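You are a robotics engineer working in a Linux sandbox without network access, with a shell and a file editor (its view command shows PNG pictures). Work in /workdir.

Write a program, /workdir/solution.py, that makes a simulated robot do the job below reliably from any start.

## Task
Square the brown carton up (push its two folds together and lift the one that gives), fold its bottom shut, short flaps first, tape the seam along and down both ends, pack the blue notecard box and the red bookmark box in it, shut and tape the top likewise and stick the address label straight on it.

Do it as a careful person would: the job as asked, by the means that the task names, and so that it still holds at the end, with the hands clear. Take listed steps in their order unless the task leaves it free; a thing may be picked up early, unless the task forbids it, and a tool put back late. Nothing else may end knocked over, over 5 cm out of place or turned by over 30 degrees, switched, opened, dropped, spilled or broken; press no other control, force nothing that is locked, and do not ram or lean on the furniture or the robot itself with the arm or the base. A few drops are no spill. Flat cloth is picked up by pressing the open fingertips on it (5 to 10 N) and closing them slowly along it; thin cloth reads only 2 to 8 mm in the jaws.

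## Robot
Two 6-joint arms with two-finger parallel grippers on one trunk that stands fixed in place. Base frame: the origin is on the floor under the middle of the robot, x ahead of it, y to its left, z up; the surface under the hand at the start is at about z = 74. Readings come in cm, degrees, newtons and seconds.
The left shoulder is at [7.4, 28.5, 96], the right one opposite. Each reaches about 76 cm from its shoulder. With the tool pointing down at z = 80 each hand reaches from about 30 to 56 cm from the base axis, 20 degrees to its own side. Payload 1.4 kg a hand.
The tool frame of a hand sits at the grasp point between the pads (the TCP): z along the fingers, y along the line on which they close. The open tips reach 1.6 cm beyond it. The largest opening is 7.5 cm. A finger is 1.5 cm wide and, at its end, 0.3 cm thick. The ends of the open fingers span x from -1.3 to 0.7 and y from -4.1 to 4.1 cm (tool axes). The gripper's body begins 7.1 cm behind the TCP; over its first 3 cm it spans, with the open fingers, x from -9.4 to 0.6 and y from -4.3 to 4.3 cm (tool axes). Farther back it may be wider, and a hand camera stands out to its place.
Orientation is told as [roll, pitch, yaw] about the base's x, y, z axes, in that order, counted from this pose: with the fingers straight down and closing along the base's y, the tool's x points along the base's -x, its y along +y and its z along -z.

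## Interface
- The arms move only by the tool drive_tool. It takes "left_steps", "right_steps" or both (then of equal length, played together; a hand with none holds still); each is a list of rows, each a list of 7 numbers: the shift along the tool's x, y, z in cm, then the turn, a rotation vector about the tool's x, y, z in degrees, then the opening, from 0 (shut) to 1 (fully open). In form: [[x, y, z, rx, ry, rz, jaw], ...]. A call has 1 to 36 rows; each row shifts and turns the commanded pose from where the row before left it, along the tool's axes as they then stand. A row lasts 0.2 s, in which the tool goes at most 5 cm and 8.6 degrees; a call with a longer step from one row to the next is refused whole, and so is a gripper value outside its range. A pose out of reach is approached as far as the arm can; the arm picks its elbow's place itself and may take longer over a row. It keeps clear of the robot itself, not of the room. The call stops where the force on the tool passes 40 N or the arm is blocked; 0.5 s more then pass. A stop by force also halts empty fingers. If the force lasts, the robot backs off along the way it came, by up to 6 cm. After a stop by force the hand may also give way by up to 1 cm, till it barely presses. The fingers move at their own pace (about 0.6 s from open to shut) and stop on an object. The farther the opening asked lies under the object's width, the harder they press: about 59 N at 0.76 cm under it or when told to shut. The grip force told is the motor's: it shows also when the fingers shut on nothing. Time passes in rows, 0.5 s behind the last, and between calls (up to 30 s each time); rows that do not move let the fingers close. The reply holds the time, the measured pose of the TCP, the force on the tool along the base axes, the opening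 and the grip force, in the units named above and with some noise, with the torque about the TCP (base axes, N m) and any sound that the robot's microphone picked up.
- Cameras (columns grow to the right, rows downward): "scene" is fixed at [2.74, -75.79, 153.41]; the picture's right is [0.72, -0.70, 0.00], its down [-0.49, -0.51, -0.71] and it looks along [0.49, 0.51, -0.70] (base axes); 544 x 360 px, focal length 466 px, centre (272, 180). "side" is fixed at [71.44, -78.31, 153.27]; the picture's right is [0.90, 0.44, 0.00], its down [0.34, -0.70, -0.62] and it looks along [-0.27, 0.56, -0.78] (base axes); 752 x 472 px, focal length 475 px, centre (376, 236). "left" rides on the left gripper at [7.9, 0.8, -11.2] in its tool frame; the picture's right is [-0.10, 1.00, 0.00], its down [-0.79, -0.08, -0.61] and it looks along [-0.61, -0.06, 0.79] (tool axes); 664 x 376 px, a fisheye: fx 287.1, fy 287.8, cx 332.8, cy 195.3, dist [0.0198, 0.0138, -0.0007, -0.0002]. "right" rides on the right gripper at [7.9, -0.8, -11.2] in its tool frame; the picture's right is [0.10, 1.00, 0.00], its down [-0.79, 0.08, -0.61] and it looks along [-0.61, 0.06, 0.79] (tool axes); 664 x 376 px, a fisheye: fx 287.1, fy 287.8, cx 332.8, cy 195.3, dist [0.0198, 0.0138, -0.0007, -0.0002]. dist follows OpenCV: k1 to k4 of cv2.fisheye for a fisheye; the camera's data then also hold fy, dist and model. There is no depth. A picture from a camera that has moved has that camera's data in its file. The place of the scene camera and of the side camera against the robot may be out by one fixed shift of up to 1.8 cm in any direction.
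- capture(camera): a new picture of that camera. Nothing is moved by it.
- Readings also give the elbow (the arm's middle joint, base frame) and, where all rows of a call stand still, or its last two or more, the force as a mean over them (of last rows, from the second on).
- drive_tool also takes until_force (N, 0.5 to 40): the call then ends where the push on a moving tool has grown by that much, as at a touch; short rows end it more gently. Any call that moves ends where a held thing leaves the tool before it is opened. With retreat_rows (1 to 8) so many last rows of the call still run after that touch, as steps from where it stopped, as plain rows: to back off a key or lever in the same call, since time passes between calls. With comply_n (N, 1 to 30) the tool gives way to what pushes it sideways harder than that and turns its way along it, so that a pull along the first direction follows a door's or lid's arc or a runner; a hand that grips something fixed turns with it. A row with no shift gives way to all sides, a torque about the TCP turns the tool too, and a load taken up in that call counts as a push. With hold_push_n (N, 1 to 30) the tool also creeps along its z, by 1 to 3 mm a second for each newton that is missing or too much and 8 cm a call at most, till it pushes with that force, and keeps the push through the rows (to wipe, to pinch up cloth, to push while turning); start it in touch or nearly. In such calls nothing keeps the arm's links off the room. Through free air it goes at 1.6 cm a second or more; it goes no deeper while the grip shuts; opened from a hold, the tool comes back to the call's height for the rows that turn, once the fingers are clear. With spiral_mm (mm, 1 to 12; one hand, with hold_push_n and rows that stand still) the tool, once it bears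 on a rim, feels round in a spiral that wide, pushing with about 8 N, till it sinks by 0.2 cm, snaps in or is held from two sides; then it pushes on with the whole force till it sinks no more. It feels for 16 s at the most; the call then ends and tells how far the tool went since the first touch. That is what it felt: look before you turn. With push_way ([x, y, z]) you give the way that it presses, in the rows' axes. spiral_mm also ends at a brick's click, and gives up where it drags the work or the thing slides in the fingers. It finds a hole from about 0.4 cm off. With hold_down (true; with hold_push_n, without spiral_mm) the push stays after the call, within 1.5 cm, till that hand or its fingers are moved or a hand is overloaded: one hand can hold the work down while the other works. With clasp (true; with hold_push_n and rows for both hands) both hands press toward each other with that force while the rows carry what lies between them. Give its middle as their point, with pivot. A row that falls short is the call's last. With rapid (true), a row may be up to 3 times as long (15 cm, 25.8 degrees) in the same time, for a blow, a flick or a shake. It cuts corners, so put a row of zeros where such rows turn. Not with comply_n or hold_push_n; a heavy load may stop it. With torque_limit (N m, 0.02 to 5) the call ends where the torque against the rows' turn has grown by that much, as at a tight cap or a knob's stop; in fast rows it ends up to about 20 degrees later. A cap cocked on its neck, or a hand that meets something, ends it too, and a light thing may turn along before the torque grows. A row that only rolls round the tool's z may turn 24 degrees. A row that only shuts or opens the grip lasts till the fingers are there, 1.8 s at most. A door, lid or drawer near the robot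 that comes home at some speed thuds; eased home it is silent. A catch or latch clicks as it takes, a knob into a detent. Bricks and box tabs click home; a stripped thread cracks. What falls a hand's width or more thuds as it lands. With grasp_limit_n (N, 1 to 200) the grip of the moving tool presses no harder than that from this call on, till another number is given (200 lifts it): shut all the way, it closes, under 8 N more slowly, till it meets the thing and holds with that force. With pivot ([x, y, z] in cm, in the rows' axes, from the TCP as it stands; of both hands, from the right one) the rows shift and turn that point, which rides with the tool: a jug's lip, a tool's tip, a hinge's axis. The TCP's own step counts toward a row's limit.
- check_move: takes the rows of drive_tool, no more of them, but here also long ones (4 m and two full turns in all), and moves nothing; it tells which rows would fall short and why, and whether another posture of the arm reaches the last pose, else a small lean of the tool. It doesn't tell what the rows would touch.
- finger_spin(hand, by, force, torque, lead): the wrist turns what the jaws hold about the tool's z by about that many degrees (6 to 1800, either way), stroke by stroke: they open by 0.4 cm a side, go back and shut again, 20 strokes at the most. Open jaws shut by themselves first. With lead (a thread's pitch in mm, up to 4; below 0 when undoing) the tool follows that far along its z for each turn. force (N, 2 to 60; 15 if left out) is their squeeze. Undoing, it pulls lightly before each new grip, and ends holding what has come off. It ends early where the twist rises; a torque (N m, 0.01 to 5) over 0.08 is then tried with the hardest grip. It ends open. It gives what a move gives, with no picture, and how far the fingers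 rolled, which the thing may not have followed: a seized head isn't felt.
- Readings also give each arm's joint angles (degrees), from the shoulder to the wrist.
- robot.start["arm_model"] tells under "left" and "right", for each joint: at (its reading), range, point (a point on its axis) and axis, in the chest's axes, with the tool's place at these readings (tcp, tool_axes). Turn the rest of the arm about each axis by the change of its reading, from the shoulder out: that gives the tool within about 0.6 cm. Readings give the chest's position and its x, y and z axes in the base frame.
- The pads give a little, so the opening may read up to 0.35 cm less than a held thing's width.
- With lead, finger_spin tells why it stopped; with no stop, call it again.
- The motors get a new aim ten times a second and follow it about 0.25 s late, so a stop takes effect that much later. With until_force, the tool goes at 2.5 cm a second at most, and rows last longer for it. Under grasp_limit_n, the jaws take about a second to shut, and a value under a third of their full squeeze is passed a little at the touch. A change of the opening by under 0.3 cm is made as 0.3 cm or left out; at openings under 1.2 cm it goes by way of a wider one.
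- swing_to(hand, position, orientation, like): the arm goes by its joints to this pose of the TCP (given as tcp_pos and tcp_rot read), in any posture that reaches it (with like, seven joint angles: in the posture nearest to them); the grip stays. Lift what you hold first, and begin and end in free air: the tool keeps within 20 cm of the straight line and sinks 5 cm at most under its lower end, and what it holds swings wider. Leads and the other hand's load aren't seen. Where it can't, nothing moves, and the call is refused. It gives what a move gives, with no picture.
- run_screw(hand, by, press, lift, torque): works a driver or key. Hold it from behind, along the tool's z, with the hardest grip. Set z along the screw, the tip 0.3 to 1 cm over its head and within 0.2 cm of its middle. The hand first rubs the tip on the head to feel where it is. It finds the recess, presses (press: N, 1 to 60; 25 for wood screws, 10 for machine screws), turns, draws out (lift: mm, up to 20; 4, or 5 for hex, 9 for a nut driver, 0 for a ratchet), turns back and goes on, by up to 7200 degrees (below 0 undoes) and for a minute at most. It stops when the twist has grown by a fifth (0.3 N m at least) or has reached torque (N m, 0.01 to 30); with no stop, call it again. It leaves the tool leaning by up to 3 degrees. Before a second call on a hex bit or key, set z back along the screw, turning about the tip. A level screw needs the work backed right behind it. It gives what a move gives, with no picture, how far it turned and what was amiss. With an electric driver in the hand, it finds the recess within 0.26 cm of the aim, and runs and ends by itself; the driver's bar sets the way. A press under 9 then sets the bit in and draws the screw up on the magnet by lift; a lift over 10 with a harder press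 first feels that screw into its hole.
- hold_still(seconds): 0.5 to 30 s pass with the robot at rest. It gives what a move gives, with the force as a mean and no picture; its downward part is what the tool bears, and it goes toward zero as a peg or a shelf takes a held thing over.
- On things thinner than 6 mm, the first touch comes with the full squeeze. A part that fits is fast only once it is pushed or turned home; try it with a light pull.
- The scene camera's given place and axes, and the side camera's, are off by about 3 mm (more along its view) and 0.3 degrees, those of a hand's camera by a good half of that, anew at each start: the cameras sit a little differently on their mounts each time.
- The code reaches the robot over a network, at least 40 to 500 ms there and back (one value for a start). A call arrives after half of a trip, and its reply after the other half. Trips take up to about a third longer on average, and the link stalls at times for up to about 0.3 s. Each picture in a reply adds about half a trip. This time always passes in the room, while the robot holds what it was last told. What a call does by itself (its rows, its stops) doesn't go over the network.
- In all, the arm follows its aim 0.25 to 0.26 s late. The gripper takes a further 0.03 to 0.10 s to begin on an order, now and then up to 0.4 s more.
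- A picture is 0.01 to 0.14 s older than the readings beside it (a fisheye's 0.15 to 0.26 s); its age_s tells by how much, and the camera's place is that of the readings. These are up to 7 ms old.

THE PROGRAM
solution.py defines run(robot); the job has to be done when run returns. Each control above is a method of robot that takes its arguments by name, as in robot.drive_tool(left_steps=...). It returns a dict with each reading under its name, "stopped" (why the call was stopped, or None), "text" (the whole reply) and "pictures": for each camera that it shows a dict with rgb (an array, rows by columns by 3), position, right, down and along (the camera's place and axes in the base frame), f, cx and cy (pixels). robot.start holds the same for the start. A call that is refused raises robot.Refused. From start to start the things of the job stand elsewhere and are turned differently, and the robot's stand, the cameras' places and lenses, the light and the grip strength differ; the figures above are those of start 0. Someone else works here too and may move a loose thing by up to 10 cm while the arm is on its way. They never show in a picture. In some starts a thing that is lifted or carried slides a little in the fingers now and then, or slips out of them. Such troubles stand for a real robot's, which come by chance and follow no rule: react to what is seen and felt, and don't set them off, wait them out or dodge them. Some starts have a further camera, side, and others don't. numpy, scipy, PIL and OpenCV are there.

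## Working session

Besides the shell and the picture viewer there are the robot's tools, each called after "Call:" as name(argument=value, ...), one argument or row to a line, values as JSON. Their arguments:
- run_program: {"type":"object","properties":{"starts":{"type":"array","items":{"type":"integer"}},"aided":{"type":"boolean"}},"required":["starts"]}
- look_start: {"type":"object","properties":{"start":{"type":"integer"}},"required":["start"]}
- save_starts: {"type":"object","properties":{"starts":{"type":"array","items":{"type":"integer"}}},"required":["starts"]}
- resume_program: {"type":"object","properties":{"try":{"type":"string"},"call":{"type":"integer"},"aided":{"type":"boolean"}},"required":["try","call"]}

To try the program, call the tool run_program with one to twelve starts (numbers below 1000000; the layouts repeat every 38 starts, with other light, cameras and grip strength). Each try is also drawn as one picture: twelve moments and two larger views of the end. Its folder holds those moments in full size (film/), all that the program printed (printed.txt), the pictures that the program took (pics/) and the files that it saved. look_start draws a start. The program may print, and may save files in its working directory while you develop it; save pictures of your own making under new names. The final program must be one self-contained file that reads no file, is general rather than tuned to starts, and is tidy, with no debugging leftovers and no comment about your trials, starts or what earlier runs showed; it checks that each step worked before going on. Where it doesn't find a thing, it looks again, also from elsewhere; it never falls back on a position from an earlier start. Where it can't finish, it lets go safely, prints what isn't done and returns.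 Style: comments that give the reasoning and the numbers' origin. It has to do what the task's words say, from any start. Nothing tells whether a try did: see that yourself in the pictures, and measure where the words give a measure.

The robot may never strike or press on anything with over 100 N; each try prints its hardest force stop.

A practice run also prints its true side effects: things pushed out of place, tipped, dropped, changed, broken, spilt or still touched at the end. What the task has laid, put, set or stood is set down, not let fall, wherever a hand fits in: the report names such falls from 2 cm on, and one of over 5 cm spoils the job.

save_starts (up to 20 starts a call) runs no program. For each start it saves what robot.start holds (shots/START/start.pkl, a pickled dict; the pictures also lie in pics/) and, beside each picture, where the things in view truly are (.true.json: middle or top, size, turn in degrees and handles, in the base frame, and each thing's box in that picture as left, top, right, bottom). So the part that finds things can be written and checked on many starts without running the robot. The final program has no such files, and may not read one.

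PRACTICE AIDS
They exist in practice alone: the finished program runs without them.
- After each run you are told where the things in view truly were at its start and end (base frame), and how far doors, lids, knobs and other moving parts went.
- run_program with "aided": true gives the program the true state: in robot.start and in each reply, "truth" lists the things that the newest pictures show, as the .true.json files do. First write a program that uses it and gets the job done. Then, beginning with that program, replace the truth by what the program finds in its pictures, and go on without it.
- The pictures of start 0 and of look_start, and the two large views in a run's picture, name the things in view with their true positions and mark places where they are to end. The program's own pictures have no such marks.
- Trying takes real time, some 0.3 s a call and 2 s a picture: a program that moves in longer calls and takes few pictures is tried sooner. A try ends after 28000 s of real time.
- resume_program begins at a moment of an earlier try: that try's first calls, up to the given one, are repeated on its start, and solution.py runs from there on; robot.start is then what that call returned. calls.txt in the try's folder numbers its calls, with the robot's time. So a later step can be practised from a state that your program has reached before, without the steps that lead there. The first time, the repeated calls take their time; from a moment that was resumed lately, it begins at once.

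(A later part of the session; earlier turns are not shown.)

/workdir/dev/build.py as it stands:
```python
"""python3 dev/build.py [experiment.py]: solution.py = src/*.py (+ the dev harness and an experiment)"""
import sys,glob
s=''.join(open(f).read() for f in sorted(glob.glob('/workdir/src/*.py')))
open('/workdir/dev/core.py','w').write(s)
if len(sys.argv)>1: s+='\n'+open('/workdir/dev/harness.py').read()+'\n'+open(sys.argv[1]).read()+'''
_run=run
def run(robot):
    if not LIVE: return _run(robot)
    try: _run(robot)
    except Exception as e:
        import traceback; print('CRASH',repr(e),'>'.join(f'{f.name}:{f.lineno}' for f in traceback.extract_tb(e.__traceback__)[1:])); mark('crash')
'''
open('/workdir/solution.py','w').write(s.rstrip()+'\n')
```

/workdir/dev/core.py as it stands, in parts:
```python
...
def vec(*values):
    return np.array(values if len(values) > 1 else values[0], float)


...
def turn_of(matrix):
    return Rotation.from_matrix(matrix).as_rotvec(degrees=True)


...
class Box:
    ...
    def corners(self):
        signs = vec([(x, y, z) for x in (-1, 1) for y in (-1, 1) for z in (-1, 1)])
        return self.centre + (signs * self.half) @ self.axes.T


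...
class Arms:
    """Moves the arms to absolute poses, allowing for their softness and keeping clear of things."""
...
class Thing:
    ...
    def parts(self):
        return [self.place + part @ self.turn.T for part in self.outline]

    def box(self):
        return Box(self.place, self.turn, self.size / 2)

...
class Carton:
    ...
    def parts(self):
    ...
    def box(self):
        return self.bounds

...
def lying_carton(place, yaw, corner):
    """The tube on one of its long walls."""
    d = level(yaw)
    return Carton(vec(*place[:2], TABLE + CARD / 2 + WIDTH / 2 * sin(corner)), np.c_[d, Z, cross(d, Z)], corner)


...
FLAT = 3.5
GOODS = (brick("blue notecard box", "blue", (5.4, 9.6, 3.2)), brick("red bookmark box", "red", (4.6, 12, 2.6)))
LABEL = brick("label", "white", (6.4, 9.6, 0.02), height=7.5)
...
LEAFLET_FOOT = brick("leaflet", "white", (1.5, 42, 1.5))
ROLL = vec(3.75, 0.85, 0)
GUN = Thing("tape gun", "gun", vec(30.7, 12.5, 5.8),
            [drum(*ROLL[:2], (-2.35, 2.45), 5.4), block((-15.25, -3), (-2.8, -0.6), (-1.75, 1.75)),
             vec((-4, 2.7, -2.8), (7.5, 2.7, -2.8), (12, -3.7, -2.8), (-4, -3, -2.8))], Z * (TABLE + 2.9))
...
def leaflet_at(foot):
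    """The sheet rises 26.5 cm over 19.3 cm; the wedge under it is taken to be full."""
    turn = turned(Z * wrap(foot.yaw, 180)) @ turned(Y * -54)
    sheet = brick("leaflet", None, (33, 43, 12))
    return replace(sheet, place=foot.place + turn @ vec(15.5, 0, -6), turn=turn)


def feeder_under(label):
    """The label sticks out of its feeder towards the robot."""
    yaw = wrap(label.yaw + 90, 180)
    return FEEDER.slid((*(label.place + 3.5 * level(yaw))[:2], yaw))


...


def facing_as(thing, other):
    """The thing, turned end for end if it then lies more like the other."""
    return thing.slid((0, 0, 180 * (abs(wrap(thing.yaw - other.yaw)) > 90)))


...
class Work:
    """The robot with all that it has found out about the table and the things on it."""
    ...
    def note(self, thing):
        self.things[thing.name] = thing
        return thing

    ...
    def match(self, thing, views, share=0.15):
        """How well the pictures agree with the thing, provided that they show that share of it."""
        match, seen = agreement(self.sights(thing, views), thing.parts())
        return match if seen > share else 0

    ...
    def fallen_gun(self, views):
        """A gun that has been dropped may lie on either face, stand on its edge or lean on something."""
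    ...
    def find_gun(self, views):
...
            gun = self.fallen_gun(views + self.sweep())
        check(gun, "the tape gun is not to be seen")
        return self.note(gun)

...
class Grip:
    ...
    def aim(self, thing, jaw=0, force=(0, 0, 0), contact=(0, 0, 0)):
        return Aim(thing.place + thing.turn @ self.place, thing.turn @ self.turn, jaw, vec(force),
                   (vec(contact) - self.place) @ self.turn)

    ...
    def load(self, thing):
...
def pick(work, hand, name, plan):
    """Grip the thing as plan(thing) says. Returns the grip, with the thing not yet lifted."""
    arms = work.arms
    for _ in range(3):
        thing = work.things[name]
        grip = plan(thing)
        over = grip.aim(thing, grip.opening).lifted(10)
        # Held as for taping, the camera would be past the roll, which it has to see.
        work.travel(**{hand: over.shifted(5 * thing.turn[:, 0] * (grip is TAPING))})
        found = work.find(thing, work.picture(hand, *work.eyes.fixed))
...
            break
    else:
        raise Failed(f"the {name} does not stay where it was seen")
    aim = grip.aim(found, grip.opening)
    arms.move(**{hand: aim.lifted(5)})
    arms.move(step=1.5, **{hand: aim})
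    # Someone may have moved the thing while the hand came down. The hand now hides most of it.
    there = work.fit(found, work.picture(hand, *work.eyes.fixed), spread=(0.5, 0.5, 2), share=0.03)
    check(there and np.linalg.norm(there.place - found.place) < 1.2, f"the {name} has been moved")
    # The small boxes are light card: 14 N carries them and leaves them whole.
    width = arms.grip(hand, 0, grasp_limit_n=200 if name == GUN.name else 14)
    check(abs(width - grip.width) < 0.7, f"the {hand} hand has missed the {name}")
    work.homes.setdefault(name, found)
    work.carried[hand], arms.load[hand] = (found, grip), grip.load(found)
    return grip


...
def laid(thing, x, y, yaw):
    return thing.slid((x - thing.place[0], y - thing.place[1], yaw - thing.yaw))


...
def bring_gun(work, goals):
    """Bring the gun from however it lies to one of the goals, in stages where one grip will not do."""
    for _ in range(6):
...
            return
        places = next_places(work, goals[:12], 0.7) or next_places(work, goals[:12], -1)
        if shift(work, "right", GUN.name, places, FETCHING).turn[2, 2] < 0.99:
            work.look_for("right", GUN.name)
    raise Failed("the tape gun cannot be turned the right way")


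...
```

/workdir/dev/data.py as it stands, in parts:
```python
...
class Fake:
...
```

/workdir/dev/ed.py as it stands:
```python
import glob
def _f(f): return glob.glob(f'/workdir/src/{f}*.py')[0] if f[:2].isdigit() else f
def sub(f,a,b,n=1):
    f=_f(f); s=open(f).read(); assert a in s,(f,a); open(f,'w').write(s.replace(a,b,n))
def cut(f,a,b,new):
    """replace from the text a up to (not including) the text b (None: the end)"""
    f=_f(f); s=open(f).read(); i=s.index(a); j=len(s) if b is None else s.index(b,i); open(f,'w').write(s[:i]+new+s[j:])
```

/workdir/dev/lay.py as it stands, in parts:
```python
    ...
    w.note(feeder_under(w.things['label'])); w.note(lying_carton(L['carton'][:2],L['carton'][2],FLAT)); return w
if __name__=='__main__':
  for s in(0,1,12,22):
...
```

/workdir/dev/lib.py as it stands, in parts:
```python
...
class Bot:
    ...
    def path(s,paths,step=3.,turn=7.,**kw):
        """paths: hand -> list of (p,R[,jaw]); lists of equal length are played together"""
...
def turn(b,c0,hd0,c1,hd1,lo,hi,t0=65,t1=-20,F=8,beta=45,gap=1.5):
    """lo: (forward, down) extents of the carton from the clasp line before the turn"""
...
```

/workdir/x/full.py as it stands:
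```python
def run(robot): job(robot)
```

View /workdir/v/a.png

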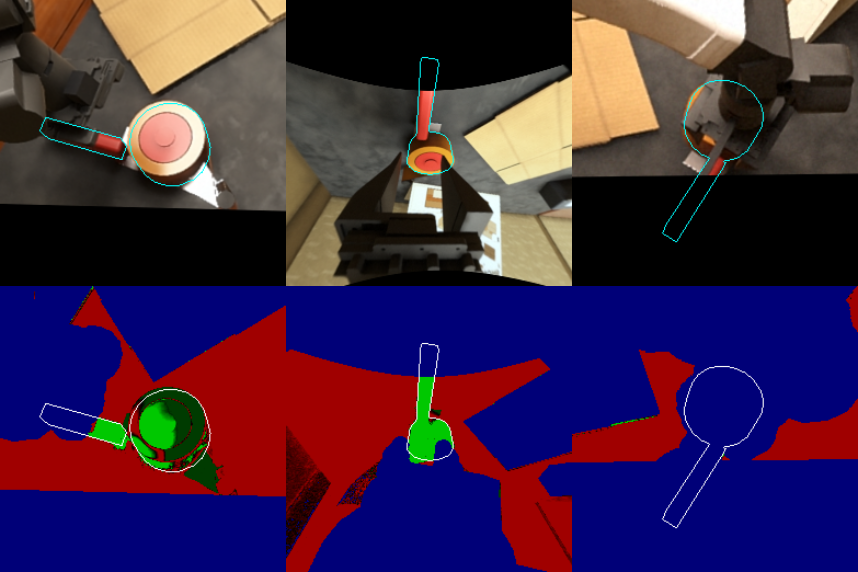

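```bash
cd /workdir && grep -n "facing_as" src/*.py | head; cat > /tmp/e.py <<'E'
from ed import *
sub('40','''        """A few pictures do for a gun that lies as it should; any other posture takes a look from all round."""
        gun = self.fallen_gun(views)
        if not gun or gun.turn[2, 2] < 0.999 or self.match(gun, views) < 0.75:
            self.note(gun or self.things[GUN.name])
''','''        """A few pictures do for a gun that is as expected or plainly lies flat; else it takes a look from all round."""
        gun, known = self.fallen_gun(views), self.things[GUN.name]
        if not (gun and (alike(gun, known, 1.5, 8) or gun.turn[2, 2] > 0.999 and self.match(gun, views) > 0.75)):
            self.note(gun or known)
''')
sub('40','''def facing_as(''','''def alike(first, second, cm, degrees):
    return (np.linalg.norm(first.place - second.place) < cm
            and np.linalg.norm(turn_of(first.turn @ second.turn.T)) < degrees)


def facing_as(''')
sub('50','''        if np.linalg.norm(found.place - thing.place) < 2 and np.linalg.norm(turn_of(found.turn @ thing.turn.T)) < 12 \\
                and np.linalg.norm(arms.aim[hand].place - over.place) < 6:
''','''        if alike(found, thing, 2, 12) and alike(arms.aim[hand], over, 6, 5):
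''')
sub('50','''        gun = work.things[GUN.name]
        if any(np.linalg.norm(gun.place - goal.place) < 2 and np.linalg.norm(turn_of(gun.turn @ goal.turn.T)) < 6
               for goal in goals):
''','''        if any(alike(work.things[GUN.name], goal, 2, 6) for goal in goals):
''')
E
PYTHONPATH=dev python3 /tmp/e.py; python3 dev/build.py x/full.py; cat src/20_eyes.py | sed -n 1,110p
```

```text
src/40_room.py:30:def facing_as(thing, other):
src/40_room.py:279:            spotted = (facing_as(self.spot(posture, views), posture) for posture in postures)
src/40_room.py:295:        return self.note(facing_as(found, thing))

# ---------------------------------------------------------------- the cameras

class View:
    """A picture with its camera's place, axes (right, down, along) and lens."""

    def __init__(self, camera, picture):
        self.camera = camera
        self.rgb = picture["rgb"]
        self.place = vec(picture["position"])
        self.turn = Rotation.from_matrix(np.c_[picture["right"], picture["down"], picture["along"]]).as_matrix()
        self.focal = vec(picture["f"], picture.get("fy", picture["f"]))
        self.middle = vec(picture["cx"], picture["cy"])
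        self.bend = [*picture["dist"][::-1], 1] if picture.get("model") == "fisheye" else None
        # Pixels that show the robot itself or what it holds.
        self.hidden = np.zeros(self.rgb.shape[:2], np.uint8)
        self.joints = None
        self.table_tint, self.table_light = np.zeros(3), 4.6

    def pixels(self, points):
        p = (points - self.place) @ self.turn
        if self.bend is None:
            return self.middle + self.focal * p[..., :2] / np.maximum(p[..., 2:], 1e-3)
        across = np.linalg.norm(p[..., :2], axis=-1, keepdims=True) + 1e-9
        angle = np.arctan2(across, p[..., 2:])
        return self.middle + self.focal * p[..., :2] / across * angle * np.polyval(self.bend, angle ** 2)

    def sample(self, points):
        """The colours seen at a grid of points, and where the view of them is free."""
        at = self.pixels(points).astype(np.float32)
        colours = cv2.remap(self.rgb.astype(np.float32), at, None, cv2.INTER_LINEAR)
        free = cv2.remap(1 - self.hidden.astype(np.float32), at, None, cv2.INTER_LINEAR) > 0.99
        rays = points - self.place
        # A fisheye's picture ends in a black rim some 62 degrees off its axis.
        return colours, free & (rays @ self.turn[:, 2] > cos(60) * np.linalg.norm(rays, axis=-1))

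    def hide(self, centres, radii):
        around = np.arange(0, 360, 24)[:, None]
        for centre, radius in zip(centres, radii):
            ray = centre - self.place
            far = np.linalg.norm(ray)
            if far > radius + 0.3 and ray @ self.turn[:, 2] > 0:
                a, b, _ = axes(ray, self.turn[:, 0] + 1e-3).T
                rim = centre + (a * cos(around) + b * sin(around)) * radius / np.sqrt(1 - (radius / far) ** 2)
                cv2.fillPoly(self.hidden, [np.clip(self.pixels(rim), -3000, 3000).astype(np.int32)], 1)


class Eyes:
    """Takes pictures and puts their cameras where they truly are."""

    def __init__(self, robot, arms):
        self.robot, self.arms = robot, arms
        pictures = robot.start["pictures"]
        self.fixed = [camera for camera in ("scene", "side") if camera in pictures]
        # Each camera's place and axes, as told and as found: in its tool's frame, or else the room's.
        self.told = {}
        for camera in (*HANDS, *self.fixed):
            view = View(camera, pictures.get(camera) or robot.capture(camera=camera)["pictures"][camera])
            tool = arms.reading(camera) if camera in HANDS else Aim(np.zeros(3), np.eye(3))
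            self.told[camera] = ((view.place - tool.place) @ tool.turn, tool.turn.T @ view.turn)
        self.seat = dict(self.told)

    def take(self, camera):
        view = View(camera, self.robot.capture(camera=camera)["pictures"][camera])
        if camera in HANDS:
            place, turn = self.told[camera]
            turn = view.turn @ turn.T
            view.joints = self.arms.bent_joints(camera, Aim(view.place - turn @ place, turn))
        self.locate(view)
        for hand in HANDS:
            own = hand == camera
            joints = view.joints if own else self.arms.joints(hand, self.arms.measured(hand))
            centres, radii = self.arms.balls(hand, joints, self.arms.reading(hand).jaw)
            view.hide(centres, radii + (0.35 if own else 1.2))
        table_in(view)
        return view

    def locate(self, view):
        view.place, view.turn = self.seat[view.camera]
        if view.camera in HANDS:
            tool = Posture(self.arms.mount[view.camera], view.joints)
            view.place, view.turn = tool.place + tool.turn @ view.place, tool.turn @ view.turn


def tint_and_light(colours):
    """Log colour split into a part that shade does not change and the brightness."""
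    logs = np.log(colours + 6)
    light = logs.mean(axis=-1)
    return logs - light[..., None], light


# ---------------------------------------------------------------- calibration

# The readings of the arms are off by some degrees a joint, which puts the fingers centimetres
# from where they are believed to be. The table's mottled top serves as a target: the same spot,
# seen from many postures, has to come out at the same place.
PER_CM = 3
PLAN = np.stack(np.broadcast_arrays(*np.ix_(np.arange(14, 96, 1 / PER_CM), np.arange(-78, 54, 1 / PER_CM)),
                                    TABLE), axis=-1)
# Postures of the right arm (the left one mirrors them) in which each joint takes widely different
# angles while the camera looks at the table and the hand stays 15 cm above it.
SURVEY = vec((-25, 6, 84, 75, -18, -6), (-26, -26, 147, -3, 31, -86), (-24, -12, 130, 48, 70, -1),
             (-19, 18, 116, 65, 53, 100), (3, 24, 68, 73, -11, 67), (34, 42, 43, 69, 5, -102),
             (55, 22, 111, 61, -45, -96), (63, 21, 115, 27, -74, -61))
MIRROR = {"left": vec(-1, 1, 1, 1, -1, -1), "right": np.ones(6)}


def table_in(view):
    """On the plan's grid: the brightness seen and where that is bare table. Notes the table's colour."""
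    colours, free = view.sample(PLAN)
```

```bash
cd /workdir && cat dev/mock.py; cat /tmp/mock_all.txt | cut -c1-260 | head -60
```

```text
"""dry run of solution.py without physics: python3 dev/mock.py LAYOUT... [-v]   (a resumed experiment ignores LAYOUT)"""
import sys,runpy,pickle,os,io,contextlib,traceback,time; sys.path.insert(0,'/workdir/dev')
import numpy as np, lib
from scipy.spatial.transform import Rotation as Ro
class Refused(Exception): pass
class Mock:
    Refused=Refused
    def __init__(s,n):
        s.start=pickle.load(open(f'/workdir/shots/{n}/start.pkl','rb')); s.r=dict(s.start); s.n=s.rows=s.pics=0
        s.cmd={h:(np.array(s.r[h+'_tcp_pos']),lib.rpy2R(s.r[h+'_tcp_rot'])) for h in('left','right')}
    def resume(s,r,command):
        s.start={**s.start,**r}; s.r=dict(s.start); s.cmd={h:(a.place,a.turn) for h,a in command.items()}
    def rep(s):
        s.n+=1; s.r=dict(s.r); s.r['t']+=1
        for h,(p,R) in s.cmd.items(): s.r[h+'_tcp_pos']=list(p); s.r[h+'_tcp_rot']=list(lib.R2rpy(R))
        s.r['stopped']=None; s.r['heard']='rip'; return s.r
    def swing_to(s,**k): return s.rep()
    def drive_tool(s,left_steps=None,right_steps=None,**kw):
        s.rows+=len(left_steps or right_steps)
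        assert not(left_steps and right_steps) or len(left_steps)==len(right_steps)
        for h,rows in(('left',left_steps),('right',right_steps)):
            if rows is None: continue
            assert 1<=len(rows)<=36
            p,R=s.cmd[h]
            for r in rows:
                r=np.array(r); assert np.linalg.norm(r[:3])<=5 and np.linalg.norm(r[3:6])<=8.6 and 0<=r[6]<=1,r
                p=p+R@r[:3]; R=R@Ro.from_rotvec(r[3:6],degrees=True).as_matrix()
            s.r[h+'_grip_width']=7.5*r[6]; s.cmd[h]=(p,R)
        return s.rep()
    def hold_still(s,seconds): return s.rep()
os.makedirs('/tmp/mock',exist_ok=True); os.chdir('/tmp/mock')
args=[a for a in sys.argv[1:] if a!='-v']
for n in(range(38) if args==['all'] else map(int,args or ['0'])):
    G={'__name__':'sol'}; sys.modules['sol']=type(sys)('sol'); exec(compile(open('/workdir/solution.py').read(),'/workdir/solution.py','exec'),G); g=type('g',(),G); m=Mock(n); W=G['Work']
    def survey(w):
        L=pickle.load(open('/workdir/dev/layouts.pkl','rb'))[n]; laid=G['laid']
        lo,hi=np.array((L['edge'],-78,64.)),np.array((95.7,max(L['gun'][1]+94,L['blue'][1]+8,L['red'][1]+8),74)); w.table=G['Box']((lo+hi)/2,np.eye(3),(hi-lo)/2)
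        w.note(G['leaflet_at'](laid(G['LEAFLET_FOOT'],*L['leaf'])))
        for t,k in((G['GUN'],'gun'),(G['GOODS'][0],'blue'),(G['GOODS'][1],'red'),(G['LABEL'],'label')): w.note(laid(t,*L[k]))
        w.note(G['feeder_under'](w.things['label'])); w.note(G['lying_carton'](L['carton'][:2],L['carton'][2],G['FLAT'])); w.rest('left','right')
    def picture(s,*c): m.pics+=len(c); return []
    G["STEPS"]=(("survey",survey),)+G["STEPS"][1:]; W.picture=picture; W.fit=lambda s,t,*a,**k:t; W.match=lambda *a:1; G["best_fit"]=lambda s,shape,spread:shape(0*spread); G["bare_share"]=lambda *a:0; G["lies_inside"]=lambda w,g:True; G["survey"]=survey; check=G['check']; choose=G['choose']; notes=[]
    G['check']=lambda ok,why: check(ok,why) if 'no room' in why else None
    def spy(what,c,rate,*a,**k):
        t=time.time(); r=choose(what,c,rate,*a,**k); e=rate(r)
        if e<min(1.5,k.get('ample',9)) or time.time()-t>5: notes.append(f'{what}={e:.1f}/{time.time()-t:.0f}s')
        return r
    G['choose']=spy; G['MOCK']=True; t=time.time(); out=io.StringIO(); res='ok'
    with contextlib.redirect_stdout(sys.stdout if '-v' in sys.argv else out):
        try: G['run'](m)
        except Exception as e: res=f'{type(e).__name__} {e} @'+'>'.join(f'{f.name}:{f.lineno}' for f in traceback.extract_tb(e.__traceback__)[1:] if 'solution' in f.filename)
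    say=[l for l in out.getvalue().splitlines() if l.startswith(('Not done','Trying','>'))]
    print(n,res,f'{m.n}c {m.rows}r {m.pics}p {time.time()-t:.0f}s',*notes,*say)
0 ok 330c 3319r 139p 57s square the carton up=1.3/0s stand the carton up=0.4/8s take the label=0.4/5s
1 ok 43c 330r 24p 2s Not done 3 squaring the carton up: there is no room to square the carton up #43
2 ok 287c 2872r 118p 22s
3 ok 313c 3090r 129p 78s stand the carton up=1.5/20s tip the carton over=-0.4/18s
4 ok 305c 3015r 127p 17s square the carton up=1.5/0s
5 ok 302c 2967r 127p 53s stand the carton up=2.6/11s
6 ok 304c 2965r 127p 20s
7 ok 86c 818r 30p 68s stand the carton up=2.1/54s > #17 carry blue by travel 0.2 lb36-label f@7:0.2 lb36-label@4:1.9 Not done 6 folding the bottom's long flaps: the right hand cannot reach [ 27. -29. 106.] #86
8 ok 306c 2976r 127p 27s
9 ok 314c 3033r 133p 21s
10 ok 304c 3008r 127p 22s
11 ok 305c 3032r 127p 23s
12 ok 303c 2987r 127p 48s stand the carton up=4.0/15s
13 ok 95c 820r 40p 22s square the carton up=-0.1/0s > #27 carry blue by travel -2.7 lb39-label f@7:-2.7 lb31-label@5:0.3 Not done 7 taping the bottom: the right hand cannot reach [ 48.   8. 105.] #95
14 ok 305c 2968r 127p 18s
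15 ok 304c 2966r 127p 21s
16 ok 323c 3107r 136p 73s stand the carton up=1.5/41s
17 ok 304c 2995r 127p 26s
18 ok 305c 2989r 127p 23s
19 ok 304c 3006r 127p 18s
20 ok 322c 3164r 136p 30s
21 ok 294c 2995r 121p 32s stand the carton up=3.6/15s
22 ok 316c 3079r 133p 21s
23 ok 306c 3021r 127p 20s
24 ok 313c 3041r 133p 35s stand the carton up=4.7/12s
25 ok 320c 3107r 136p 67s stand the carton up=2.4/18s
26 ok 311c 3092r 130p 75s drag the carton=1.2/0s stand the carton up=2.0/37s
27 ok 181c 1809r 83p 36s square the carton up=0.4/0s stand the carton up=0.7/3s Not done 10 packing the blue notecard box: the left hand cannot reach [ 46. -14.  99.] #181
28 ok 329c 3283r 139p 92s stand the carton up=0.5/17s
29 ok 85c 788r 30p 28s square the carton up=1.0/0s square the carton up=0.7/0s stand the carton up=0.0/15s Not done 6 folding the bottom's long flaps: the right hand cannot reach [ 27. -29. 106.] #85
30 ok 314c 3008r 133p 13s
31 ok 12c 108r 6p 1s Not done 2 making room: there is no room to move the blue notecard box #12
32 ok 158c 1536r 74p 14s square the carton up=0.5/0s Not done 10 packing the blue notecard box: the left hand cannot reach [ 52. -22.  99.] #158
33 ok 304c 2975r 127p 13s
34 ok 12c 109r 6p 1s Not done 2 making room: there is no room to move the red bookmark box #12
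35 ok 304c 2981r 127p 27s stand the carton up=1.7/15s
36 ok 315c 3080r 133p 38s stand the carton up=2.0/22s
37 ok 53c 380r 30p 23s Not done 3 squaring the carton up: there is no room to square the carton up #53
```

```bash
cd /workdir && cat src/65_flaps.py src/75_turn.py src/77_pack.py; python3 - <<'E'
import pickle,numpy as np
L=pickle.load(open('dev/layouts.pkl','rb'))
for n in range(38):
    l=L[n]; print(n,'edge',round(l['edge']),*[k[0]+str(np.round(l[k]).astype(int).tolist()).replace(' ','') for k in('carton','label','gun','blue','red','leaf')])
E
```

```text
# ---------------------------------------------------------------- folding the flaps

# The flaps, with the carton's length pointing to the robot's left.
SHORT, NEAR, FAR = {"left": 0, "right": 1}, 2, 3


def on_flap(carton, k, turn, angle, force=0.0, jaw=0.35, radius=5.3):
    """The flap between the open fingers, the outer one's pad pushing it over."""
    hinge, inward = carton.hinge(k)
    pad = -np.sign(inward @ turn[:, 1]) * jaw * OPENING / 2 * Y
    onwards = inward * cos(angle) - Z * sin(angle)
    point = hinge + radius * (inward * sin(angle) + Z * cos(angle)) - 0.2 * onwards
    return replace(tips_at(point - turn @ pad, turn, jaw, force * onwards), contact=TIP + pad)


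# Ways to hold a hand at a short flap: its tilt along the crease and, for reach, its lean inwards.
AT_SHORTS = [(25, 0), (10, 0), (40, 0), (25, 10), (25, 20), (10, 20), (40, 20), (25, 30)]


def short_turn(carton, hand, style, angle=0):
    """The jaws close across the flap. Deep in the carton the fingers lean, to keep off its rim."""
    inward = carton.hinge(SHORT[hand])[1]
    lean = turned(cross(inward, Z) * np.interp(angle, (0, 100), (style[1], 20)))
    return lean @ pointing(heading(inward) + (90 if hand == "left" else -90), style[0])


def on_short(carton, hand, style, angle, force=0.0):
    # Half folded, the flap lies across the jaws, and would wedge between them unless they are wide.
    jaw = np.interp(angle, (8, 35, 70, 100), (0.35, 0.55, 0.55, 0.35))
    return on_flap(carton, SHORT[hand], short_turn(carton, hand, style, angle), angle, force, jaw)


def over_short(carton, hand, style, radius=5.2, jaw=0):
    """Astride the flap. Pinched, it bends out nearly into line with the fingers."""
    (hinge, inward), angle = carton.hinge(SHORT[hand]), carton.upper[SHORT[hand]] if jaw else -0.8 * style[1]
    return tips_at(hinge + radius * (inward * sin(angle) + Z * cos(angle)), short_turn(carton, hand, style), jaw)


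def short_style(work, hand, found, goal):
    """The best way for that hand to take its short flap and fold it at the goal, and the room left."""
    def rate(style):
        way = [on_short(goal, hand, style, angle) for angle in (0, 45, 90, 137)]
        way.append(way[0].shifted(4 * Z))
        taking = [over_short(replace(found, upper=np.zeros(4)), hand, style, radius, 0.7) for radius in (9, 5)]
        return min(work.ease(replace(goal, upper=SHUT), **{hand: way}),
                   work.ease(replace(found, upper=SHUT), **{hand: taking}) + 1)

    return roomiest(AT_SHORTS, rate)


def take_shorts(work, goal, styles):
    """Pinch both short flaps, and by them slide the carton to the goal and make it square."""
    arms, found = work.arms, work.carton

    def pinching(pose, *how):
        return {hand: over_short(pose, hand, styles[hand], *how) for hand in HANDS}

    work.travel(**pinching(found, 9, 0.7))
    arms.move(step=1.5, **pinching(found, 5.2, 0.7))
    # Leaning fingers would tip the light carton, unless the upright ones already hold it.
    for hand in sorted(HANDS, key=lambda hand: styles[hand][1]):
        arms.move(**{hand: pinching(found)[hand]})
        check(0.05 < arms.grip(hand, 0) < 1, "the fingers have missed a flap")
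    way = together([pinching(replace(pose, corner=corner))
                    for pose, corner in zip(sliding(found, goal), np.linspace(found.corner, 90, 7))])
    arms.move(step=1, turn=3, **{hand: [aim.shifted(0.3 * Z) for aim in aims] + aims[-1:] for hand, aims in way.items()})
    trailing = np.mean([arms.measured(hand).tip - arms.aim[hand].tip for hand in HANDS], axis=0)
    work.note(replace(found, place=goal.place + trailing * (1, 1, 0), turn=goal.turn, corner=90))


def fold_short(work, hand, style):
    """Fold that hand's short flap, while the other hand pinches another flap and takes up the push.

    A flap springs back by 55 degrees, so it has to be folded as far as it goes, to 137. It gives at
    about 5.5 N. The soft arm trails a stiffer flap, and the finger would then slide down to the
    crease, so the force is corrected every 20 degrees.
    """
    arms, carton, other, k = work.arms, work.carton, other_than(hand), SHORT[hand]
    anchor, held, (hinge, inward) = arms.aim[other], arms.measured(other).tip, carton.hinge(k)

    def push(*way):
        arms.move(step=1, **{hand: list(way), other: [replace(anchor, force=-aim.force * (1, 1, 0)) for aim in way]})

    force, reached = 5.5, carton.upper[k]
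    if not arms.aim[hand].jaw:
        # Pinching jaws open under load, lest the tube spring out of square and block the flap.
        push(replace(arms.aim[hand], force=force * inward))
    for angle in (angle for angle in (20, 40, 60, 80, 100, 120, 140) if angle > carton.upper[k] + 5):
        push(*(on_short(carton, hand, style, angle - before, force) for before in (12, 0)))
        tool, moved = arms.measured(hand), (arms.measured(other).tip - held) * (1, 1, 0)
        out = tool.place + tool.turn @ arms.aim[hand].contact - hinge - moved
        reached = np.degrees(np.arctan2(out @ inward, out[2]))
        if reached < angle - 35:
            break
        force += 0.08 * (angle - reached) + 1.5 * (angle == 120)
    work.note(replace(carton, upper=np.where(np.arange(4) == k, max(reached - 55, carton.upper[k]), carton.upper)))
    push(*(on_short(carton, hand, style, min(reached, angle)) for angle in (120, 90, 60)),
         over_short(replace(carton, upper=np.zeros(4)), hand, style, 9, 0.35))
    arms.grip(other, 0.6)
    arms.move(**{other: arms.aim[other].backed(5)})
    check(reached > 120, "a short flap does not go in")


def at_long_end(carton, hand, hold, angle, jaw=0):
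    """A long flap, at that angle, between the fingers at the hand's own end of it."""
    (k, tilt, roll), away = hold, carton.yaw + 180 * (hand == "left")
    hinge, inward = carton.hinge(k)
    swing = turned(cross(Z, inward) * angle)
    return tips_at(hinge - 7.8 * level(away) + swing @ (4.8 * Z), swing @ pointing(away, tilt, roll), jaw)


def hold_by_long(work, hand, passing):
    """Hold the carton by a long flap, clear of the other hand's way."""
    carton = work.carton

    def taking(hold):
        on = at_long_end(carton, hand, hold, carton.upper[hold[0]], 0.7)
        return [on.backed(3).shifted(2 * Z), on]

    off, on = taking(choose("hold the carton", product((FAR, NEAR), (15, 35, 65, 55, 75), (0, 180)), lambda hold: min(
        work.ease(replace(carton, upper=SHUT), **{hand: aim, other_than(hand): passing}) for aim in taking(hold))))
    work.travel(**{hand: off, other_than(hand): passing[0]})
    work.arms.move(step=1.5, **{hand: on})
    check(0.05 < work.arms.grip(hand, 0) < 1, "the fingers have missed a flap")


def fold_shorts(work, goal):
    """Fold the short flaps in, unless they are. The first one then keeps the tube square for the second."""
    if work.carton.upper[:2].max() < 20:
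        styles = {hand: short_style(work, hand, work.carton, replace(goal, corner=90))[0] for hand in HANDS}
        take_shorts(work, goal, styles)
        fold_short(work, "left", styles["left"])
    for hand in HANDS:
        carton, resting = work.carton, work.carton.upper[SHORT[hand]]
        if resting < 65:
            style = short_style(work, hand, carton, carton)[0]
            way = [on_short(carton, hand, style, angle) for angle in (resting - 10, 70, 137)]
            hold_by_long(work, other_than(hand), [way[0].shifted(5 * Z), *way])
            work.arms.move(step=1.5, **{hand: way[0]})
            fold_short(work, hand, style)


# Ways to hold the hands at the long flaps, each coming along the creases from its own end. The left
# one pinches its flap; the right one only pushes, so besides its tilt it may slant against the creases.
AT_LONGS = {"left": [(FAR, tilt, 0) for tilt in (65, 55, 75)],
            "right": list(product((-10, -20, -28), (35, 45, 25)))}
HALF_SHUT = 50
# Where the flaps come to rest once all four have been folded.
AJAR = vec(86, 86, 45, 45)


def long_turn(carton, style):
    return pointing(carton.yaw + style[0], style[1])


def top_of(carton):
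    """The middle of the seam when the upper flaps are shut."""
    return carton.place + (CREASE[2] + CARD / 2) * Z


def bending_far(carton, style, angle, jaw=0):
    """The far flap pinched at its left end and turned about its crease.

    The crease takes 50 N cm. With 9 N downwards along a line 5.5 cm inside it, the hand gives
    that moment, and the carton neither slides nor tips.
    """
    aim, (hinge, inward) = at_long_end(carton, "left", style, angle, jaw), carton.hinge(FAR)
    line = hinge + 7.8 * level(carton.yaw) + min(5.5, angle / 3) * inward
    return replace(aim, force=-9 * Z * (jaw == 0), contact=(line - aim.place) @ aim.turn)


def far_way(carton, style):
    """The left hand's aims: off its flap and astride it, bending it, drawing off."""
    d, angles = level(carton.yaw), np.linspace(carton.upper[FAR], HALF_SHUT, 7)
    on, last = bending_far(carton, style, angles[0], 0.7), bending_far(carton, style, HALF_SHUT, 0.3)
    bending = [bending_far(carton, style, angle) for angle in angles]
    return [on.shifted(3 * d + 3 * Z), on], bending, [last, last.shifted(5 * d)]


def on_both_shorts(carton):
    """Fully open, the fingers just span the gap between the two short flaps."""
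    on = tips_at(top_of(carton) + 1.5 * level(carton.yaw + 90) - 0.9 * Z, pointing(carton.yaw - 90, 25), 1, -2 * Z)
    return [on.backed(10), on.backed(3), on]


def on_both_longs(carton, style, along, angle, force):
    """One finger on each long flap, so that their sideways pushes cancel."""
    gap = (WIDTH - 2 * 5.4 * sin(angle) + CARD * cos(angle) + 1.5 * abs(sin(style[0]))) / abs(cos(style[0]))
    point = top_of(carton) + along * level(carton.yaw) + 5.4 * cos(angle) * Z
    return tips_at(point, long_turn(carton, style), min(1, gap / OPENING), -force * Z)


def shutting(carton, style, along):
    return [on_both_longs(carton, style, along, angle, 14) for angle in (HALF_SHUT, 60, 70, 80, 90)]


def near_way(carton, style):
    """The right hand's aims: over its flap and outside it, pushing it half shut, shutting both.

    While one finger pushes, the hand is rolled so that the other passes over the far flap's edge.
    """
    d = level(carton.yaw)
    steps = ((-20, 0, 10, 18), (-20, 0, 6.5, 18), (0, 2, 6, 18), (10, 6, 6, 18), (20, 8, 6, 18), (35, 8.5, 5.8, 18),
             (HALF_SHUT, 8.5, 5.5, 12))
    way = [on_flap(carton, NEAR, turned(-roll * d) @ long_turn(carton, style), angle, force, 1, radius).shifted(2 * d)
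           for angle, force, radius, roll in steps]
    return way[:2], way[2:], shutting(carton, style, 2 + 3 * sin(style[0]))


def chain(*parts):
    return [aim for part in parts for aim in (part if isinstance(part, list) else [part])]


def long_style(work, carton, hand):
    way = far_way if hand == "left" else near_way
    return roomiest(AT_LONGS[hand], lambda style: work.ease(replace(carton, upper=SHUT), **{hand: chain(*way(carton, style))}))


def fold_longs(work):
    """Fold the long flaps down once; they then stay about half shut.

    The short flaps stand some 10 degrees proud, and a long flap would wedge on their edges. So
    they are held down until the far flap lies on them.
    """
    arms, carton = work.arms, work.carton
    left, right = (long_style(work, carton, hand)[0] for hand in HANDS)
    (taking, bending, leaving), (over, pushing, pressing) = far_way(carton, left), near_way(carton, right)
    holding = on_both_shorts(carton)
    work.travel(left=taking[0], right=holding[0])
    arms.move(step=1.5, left=taking[1])
    check(0.05 < arms.grip("left", 0) < 1, "the fingers have missed a flap")
    arms.move(step=1.5, right=holding)
    arms.move(step=1, turn=3, left=bending)
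    arms.move(right=[holding[0], *over])
    # The left hand takes up the right one's push, or the carton would slide and tip.
    for aim in pushing:
        arms.move(step=1, right=aim, left=replace(bending[-1], force=bending[-1].force - aim.force * (1, 1, 0)))
    arms.move(step=1, right=replace(pressing[0], force=-10 * Z), left=replace(bending[-1], force=np.zeros(3)))
    for hand, way in (("left", leaving), ("right", pressing)):
        for aim in way:
            arms.move(step=1, **{hand: aim})
    arms.move(step=1, right=[on_both_longs(carton, right, 2, angle, 0) for angle in (90, 60, 40)] + [over[0].shifted(3 * Z)])
    work.note(replace(carton, upper=AJAR))


# ---------------------------------------------------------------- turning the carton over

# Ways to set a hand against an end wall: its slant off the wall's normal, the side that it comes
# from (0: the shut end, 90: the near long wall), and its roll. In all, the idle finger clears the carton.
CLASPS = [(*way, roll) for way in ((40, 60), (40, 75), (40, 45), (50, 60), (50, 75), (30, 60), (30, 75), (30, 45),
                                   (30, 20), (30, 0), (40, 0)) for roll in (90, 270)]
# The wrists follow the tipping carton only this far. The table then turns it on between the pads.
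FOLLOWED = 60


def clasping(carton, hand, style, force=0.0, off=0.0):
    """Only the pads have much friction, so the open jaws straddle the corner and one pad's edge presses."""
    (slant, around, roll), (d, n, u) = style, carton.turn.T
    around += max(0, np.degrees(np.arccos(min(1, u[2]))) - FOLLOWED)
    out, whence = d if hand == "left" else -d, u * cos(around) + n * sin(around)
    turn = axes(-out * cos(slant) - whence * sin(slant), whence) @ turned(Z * roll)
    pad = -np.sign(whence @ turn[:, 1]) * OPENING / 2 * Y
    point = carton.place + 4 * n + out * ((LENGTH + CARD) / 2 + off)
    return replace(tips_at(point - turn @ pad, turn, 1, -force * out), contact=TIP + pad)


def clasp_style(work, hand, poses):
    def rate(style):
        way = [clasping(pose, hand, style) for pose in poses]
        ends = [clasping(pose, hand, style, off=2.5) for pose in (poses[0], poses[-1])]
        return min(work.ease(without=["carton"], **{hand: way + ends}), work.ease(poses[0], **{hand: way[0]}))

    return roomiest(CLASPS, rate)


def room_to_clasp(work, poses):
    room = min(work.gap_round(pose) + 1.5 + max(0, 1 - work.gap_round(poses[0])) for pose in poses[1:])
    for hand in HANDS[::-1]:
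        if room > -1:
            room = min(room, clasp_style(work, hand, poses)[1])
    return room


def clasp(work, poses):
    """Take the carton between both hands through the poses."""
    arms, styles = work.arms, {hand: clasp_style(work, hand, poses)[0] for hand in HANDS}

    def both(carton, *how):
        return {hand: clasping(carton, hand, styles[hand], *how) for hand in HANDS}

    work.travel(**both(poses[0], 0, 2.5))
    # It weighs 1 N; 8 N gives friction to spare and leaves the walls flat.
    arms.move(step=1, **together([both(poses[0], force) for force in (0, 8)]))
    arms.move(step=1, turn=3, **together([both(pose, 8) for pose in poses]))
    arms.move(step=1, **together([both(poses[-1]), both(poses[-1], 0, 2.5)]))
    work.note(poses[-1])


def laying(standing):
    """The carton on its way from standing on its open flaps to lying with them towards the robot.

    It is turned in the air, set on the far flap's edge, and laid over that edge.
    """
    way = [standing]
    for angle, away, clear in ((0, 0, 1.5), (15, 0, 1.5), (30, -1, 1.5), (45, -2, 1.5), (FOLLOWED, -3, 0.5),
                               (70, -1, 0), (80, 1, 0), (90, 3, -0.2)):
        pose = tipped(standing.place + away * level(standing.yaw - 90), standing.yaw, angle - 90, 90)
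        way.append(replace(pose, upper=SHUT,
                           place=pose.place + (TABLE + clear - np.concatenate(replace(pose, upper=SHUT).parts())[:, 2].min()) * Z))
    return way


def slide(work, what, spots, rate):
    """Slide the standing carton between both hands to the nearest of the spots that suits."""
    def room_at(place):
        room = min(work.over_table(place.box().corners()) + 2, work.gap_round(place) + 1)
        room = min(room, rate(place)) if room > -1 else room
        return min(room, room_to_clasp(work, sliding(carton, place)) + 0.5) if room > -1 else room

    carton = work.carton
    spots = sorted(spots, key=lambda s: np.linalg.norm([*(s[:2] - carton.place[:2]), 0.1 * wrap(s[2] - carton.yaw)]))
    clasp(work, sliding(carton, choose(what, (laid(carton, *spot) for spot in spots), room_at)))
    work.inspect()


def lay_down(work):
    """Slide the carton to where both hands can tip it over and one can then raise it, and tip it."""
    def rate(standing):
        way = laying(standing)
        room = room_to_clasp(work, way)
        return room if room < -1 else min(room, roomiest(
            PINCHES, lambda pinch: work.ease(way[-1], **{pinch[0]: taking_long(way[-1], pinch)}))[1])

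    for enough in (1.5, 0.5):
        if rate(work.carton) < enough:
            slide(work, "tip the carton over", product(work.edge + np.arange(9, 28, 3), range(-22, 0, 4), (95, 85, 105)), rate)
    standing = work.carton
    clasp(work, laying(standing))
    check(work.inspect(otherwise=[standing]).turn[2, 1] > 0.9, "the carton has not tipped over")


# ---------------------------------------------------------------- packing

def lowering(carton, thing):
    """The left hand's aims from above the flaps to the thing's place beside a long wall.

    From its body to its camera the hand is 19.8 cm long, with 20.6 between the short flaps. So the
    body goes in first, and moves up to its flap before the camera follows. High up, the fingers
    tilt away from the shoulder for reach; low down, they lean out to keep the body off the wall.
    """
    (d, n, _), (width, _, height) = carton.turn.T, thing.size
    side, away = n if thing.name == GOODS[0].name else -n, level(heading(carton.place - BELIEVED["left"].place))
    # The floor is two layers of card.
    place = vec(*carton.place[:2], TABLE + 2 * CARD + height + 0.4)
    return [Aim(place + up * Z + along * d + share * (5.8 - width / 2) * side,
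                turned(cross(tilt * away + 8 * share * side, Z)) @ axes(-Z, d), 0)
            for up, along, share, tilt in ((21, 0, 0, 25), (12, 1, 0, 15), (7, 1.2, 0.3, 5), (4.5, 1.2, 0.5, 0),
                                           (2.8, -0.8, 1, 0), (0, -0.8, 1, 0))]


def packing_places(work):
    """Places for the open carton at which it can be packed and its short flaps taken, the best first."""
    def room(carton):
        supposed = work.supposing(carton)
        tests = (lambda: 2 * work.over_table(carton.box().corners()) + 2,
                 lambda: work.gap_round(carton),
                 *(partial(work.ease, without=["carton"], left=lowering(carton, good)) for good in GOODS),
                 *(lambda good=good: box_grip(supposed, work.things[good.name])[1] for good in GOODS),
                 *(lambda hand=hand: short_style(work, hand, carton, carton)[1] + 1 for hand in HANDS))
        return least(tests)

    spots = sorted(product(work.edge + np.arange(7, 24, 2), range(-16, 6, 2), (100, 112, 88)),
                   key=lambda s: np.linalg.norm((vec(s) - (38, -6, 100)) * (1, 1, 0.2)))
    return best_first((standing_carton(spot[:2], spot[2], False) for spot in spots), room)


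def box_grip(work, thing):
    return roomiest(box_grips(thing, [0]), partial(ease_of_grip, work, "left", thing))


def lies_inside(work, good):
    """Whether a look from above shows the box's colour over half of its own area of the carton's floor."""
    carton = work.carton
    floor = np.stack(np.broadcast_arrays(*np.ix_(np.arange(-10, 10, 0.25), np.arange(-6.7, 6.7, 0.25)), -2), axis=-1)
    for hand in HANDS:
        for view in work.look_at(hand, carton.place, 32, tilts=(0, 10)):
            colours, free = view.sample(carton.place + floor @ carton.turn.T)
            if (free * (colour_classes(colours, view)[good.material] > 0.8)).sum() / 16 > 0.25 * good.size[:2].prod():
                return True
    return False


def pack(work, good):
    arms, name = work.arms, good.name
    grip = pick(work, "left", name, lambda thing: box_grip(work, thing)[0])
    thing, way = work.things[name], lowering(work.carton, good)
    arms.move(step=1, left=grip.aim(thing).shifted(5 * Z))
    work.travel(name, left=way[0])
    arms.move(step=1.2, left=way)
    check(arms.measured("left").place[2] < way[-1].place[2] + 1, f"the {name} does not go down into the carton")
    work.unload("left")
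    jaw = (grip.width + 0.8) / OPENING
    arms.grip("left", jaw, grasp_limit_n=200)
    arms.move(step=1.5, left=[replace(aim, jaw=jaw) for aim in way[::-1]])
    check(lies_inside(work, good), f"the {name} is not in the carton")
    del work.things[name]
0 edge 24 c[40,-34,59] l[51,-5,-54] g[44,-63,10] b[33,-6,-93] r[38,1,-94] l[69,-38,0]
1 edge 19 c[36,-7,56] l[48,21,-59] g[40,-43,10] b[38,30,-178] r[24,19,-161] l[62,-8,8]
2 edge 24 c[40,-15,81] l[58,18,-97] g[44,-43,10] b[37,19,-68] r[45,34,-93] l[67,-17,-8]
3 edge 24 c[36,-25,108] l[55,2,-60] g[44,-53,10] b[40,6,78] r[32,23,-78] l[65,-26,0]
4 edge 24 c[45,-13,68] l[54,14,-62] g[44,-43,10] b[43,16,-149] r[45,31,113] l[68,-11,4]
5 edge 34 c[46,-17,101] l[55,14,-114] g[54,-43,10] b[40,10,-91] r[42,21,-135] l[84,-38,8]
6 edge 29 c[48,-18,91] l[62,10,-101] g[50,-48,10] b[37,6,6] r[50,25,-172] l[69,-26,0]
7 edge 19 c[38,-26,83] l[50,6,-63] g[40,-53,10] b[34,3,108] r[28,18,76] l[66,-17,4]
8 edge 19 c[41,-19,84] l[58,4,-74] g[40,-53,10] b[36,11,-56] r[39,27,-160] l[72,-17,-4]
9 edge 29 c[47,-17,90] l[57,14,-90] g[50,-48,10] b[46,7,20] r[54,26,-74] l[77,-17,0]
10 edge 29 c[49,-23,75] l[57,9,-90] g[50,-53,10] b[47,4,78] r[48,20,161] l[78,-20,0]
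11 edge 29 c[49,-17,104] l[61,9,-76] g[50,-48,10] b[47,7,94] r[49,16,67] l[71,-26,-4]
12 edge 34 c[52,-20,100] l[68,11,-121] g[54,-53,10] b[43,8,-165] r[49,23,41] l[80,-38,4]
13 edge 34 c[48,-33,77] l[52,-1,-85] g[54,-63,10] b[39,-6,32] r[41,10,-18] l[72,-26,0]
14 edge 29 c[45,-26,94] l[64,7,-102] g[50,-53,10] b[48,23,-79] r[45,4,-4] l[72,-23,-4]
15 edge 29 c[45,-16,72] l[58,18,-97] g[50,-48,10] b[40,10,64] r[42,30,-73] l[71,-26,-4]
16 edge 19 c[30,-26,100] l[54,1,-86] g[40,-58,10] b[43,0,-18] r[27,5,-14] l[65,-32,-4]
17 edge 24 c[41,-17,113] l[55,11,-117] g[44,-48,10] b[40,11,97] r[46,24,-98] l[68,-26,-8]
18 edge 29 c[53,-18,181] l[59,10,-69] g[50,-48,10] b[44,5,-154] r[41,21,110] l[77,-20,4]
19 edge 29 c[51,-15,101] l[64,8,-95] g[50,-48,10] b[50,12,-12] r[46,33,-91] l[74,-26,-4]
20 edge 29 c[46,-32,22] l[60,4,-67] g[50,-58,10] b[44,1,-13] r[57,20,-91] l[73,-29,-8]
21 edge 34 c[47,-16,97] l[68,5,-98] g[54,-48,10] b[51,20,103] r[40,17,-173] l[82,-17,0]
22 edge 24 c[42,-14,105] l[50,26,-58] g[44,-43,10] b[46,12,58] r[34,17,170] l[67,-20,0]
23 edge 29 c[51,-25,123] l[59,12,-108] g[50,-53,10] b[47,21,62] r[36,16,-8] l[75,-29,-8]
24 edge 34 c[50,-26,63] l[63,8,-117] g[54,-53,10] b[45,3,-96] r[50,14,-59] l[78,-29,-4]
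25 edge 34 c[54,-31,107] l[57,7,-66] g[54,-58,10] b[43,-3,128] r[42,16,171] l[77,-38,-8]
26 edge 24 c[48,-23,86] l[54,9,-75] g[44,-58,10] b[32,-2,36] r[40,14,-97] l[68,-29,-8]
27 edge 34 c[42,-27,90] l[52,4,-90] g[54,-58,10] b[31,-4,110] r[42,11,179] l[74,-29,0]
28 edge 24 c[42,-32,90] l[52,-1,-90] g[44,-63,10] b[37,-6,62] r[32,12,-59] l[73,-35,0]
29 edge 19 c[34,-27,90] l[51,-5,-60] g[40,-58,10] b[28,1,-135] r[32,22,-118] l[66,-29,-4]
30 edge 29 c[49,-16,105] l[61,10,-53] g[50,-43,10] b[58,29,112] r[41,15,-58] l[70,-26,-4]
31 edge 34 c[47,-25,110] l[68,2,-74] g[54,-53,10] b[56,5,132] r[48,22,-119] l[76,-32,0]
32 edge 34 c[48,-30,106] l[53,-1,-94] g[54,-58,10] b[43,4,-77] r[48,21,-60] l[76,-38,-8]
33 edge 29 c[47,-22,90] l[57,9,-90] g[50,-53,10] b[41,21,99] r[42,10,139] l[78,-23,0]
34 edge 29 c[43,-20,103] l[52,14,-80] g[50,-58,10] b[43,22,-25] r[35,7,5] l[76,-26,-4]
35 edge 29 c[47,-26,65] l[55,9,-119] g[50,-58,10] b[40,-1,44] r[40,16,-74] l[74,-17,0]
36 edge 24 c[39,-29,55] l[54,7,-63] g[44,-58,10] b[35,0,-100] r[36,15,-111] l[69,-29,0]
37 edge 19 c[33,-18,106] l[52,13,-98] g[40,-48,10] b[38,11,95] r[30,26,134] l[67,-17,0]
```

```bash
cd /workdir && cat > dev/plan.py <<'E'
"""top views of layouts / Work states"""
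import sys; sys.path.insert(0,'/workdir/dev')
from data import *
def layout(n):
    L=pickle.load(open('/workdir/dev/layouts.pkl','rb'))[n]; w=Work.__new__(Work); w.arms=Arms(Fake(n)); w.things={}; w.homes={}; w.carried={}
    lo,hi=np.array((L['edge'],-78,64.)),np.array((95.7,max(L['gun'][1]+94,L['blue'][1]+8,L['red'][1]+8),74)); w.table=Box((lo+hi)/2,np.eye(3),(hi-lo)/2)
    w.note(leaflet_at(laid(LEAFLET_FOOT,*L['leaf'])))
    for t,k in((GUN,'gun'),(GOODS[0],'blue'),(GOODS[1],'red'),(LABEL,'label')): w.note(laid(t,*L[k]))
    w.note(feeder_under(w.things['label'])); w.note(lying_carton(L['carton'][:2],L['carton'][2],FLAT)); return w
def draw(w,title='',k=2.6,extra=()):
    im=np.full((int(85*k),int(125*k),3),255,'u1'); px=lambda p:np.int32(np.c_[(45-p[:,1])*k,(95-p[:,0])*k])
    cv2.fillConvexPoly(im,cv2.convexHull(px(w.table.corners())),(215,215,215))
    for y in range(-70,50,10): cv2.line(im,*map(tuple,px(vec([(0,y),(99,y)])).tolist()),(190,190,190) if y else (120,120,120))
    for x in range(20,90,10): cv2.line(im,*map(tuple,px(vec([(x,-99),(x,99)])).tolist()),(190,190,190) if x!=50 else (120,120,120))
    C={'carton':(60,130,190),'tape gun':(0,0,150),'blue notecard box':(255,0,0),'red bookmark box':(0,0,255),'label':(255,255,255)}
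    for n,t in sorted(w.things.items(),key=lambda a:a[0]=='label'):
        for p in t.parts(): cv2.fillConvexPoly(im,cv2.convexHull(px(p)),C.get(n,(90,90,90)))
    for t in extra: cv2.polylines(im,[cv2.convexHull(px(t.box().corners()))],1,(0,160,0))
    cv2.putText(im,str(title),(3,16),0,.55,(0,0,0),2); return im
def sheet(ims,c=4):
    ims=list(ims); ims+=[ims[0]*0]*(-len(ims)%c); cv2.imwrite('/workdir/v/a.png',np.vstack([np.hstack(ims[i:i+c]) for i in range(0,len(ims),c)]))
if __name__=='__main__': sheet(draw(layout(int(n)),n) for n in sys.argv[1:])
E
python3 dev/plan.py 0 1 3 7 13 16 26 27 28 29 31 32 34 37 5 25
```

```text
(no output)
```

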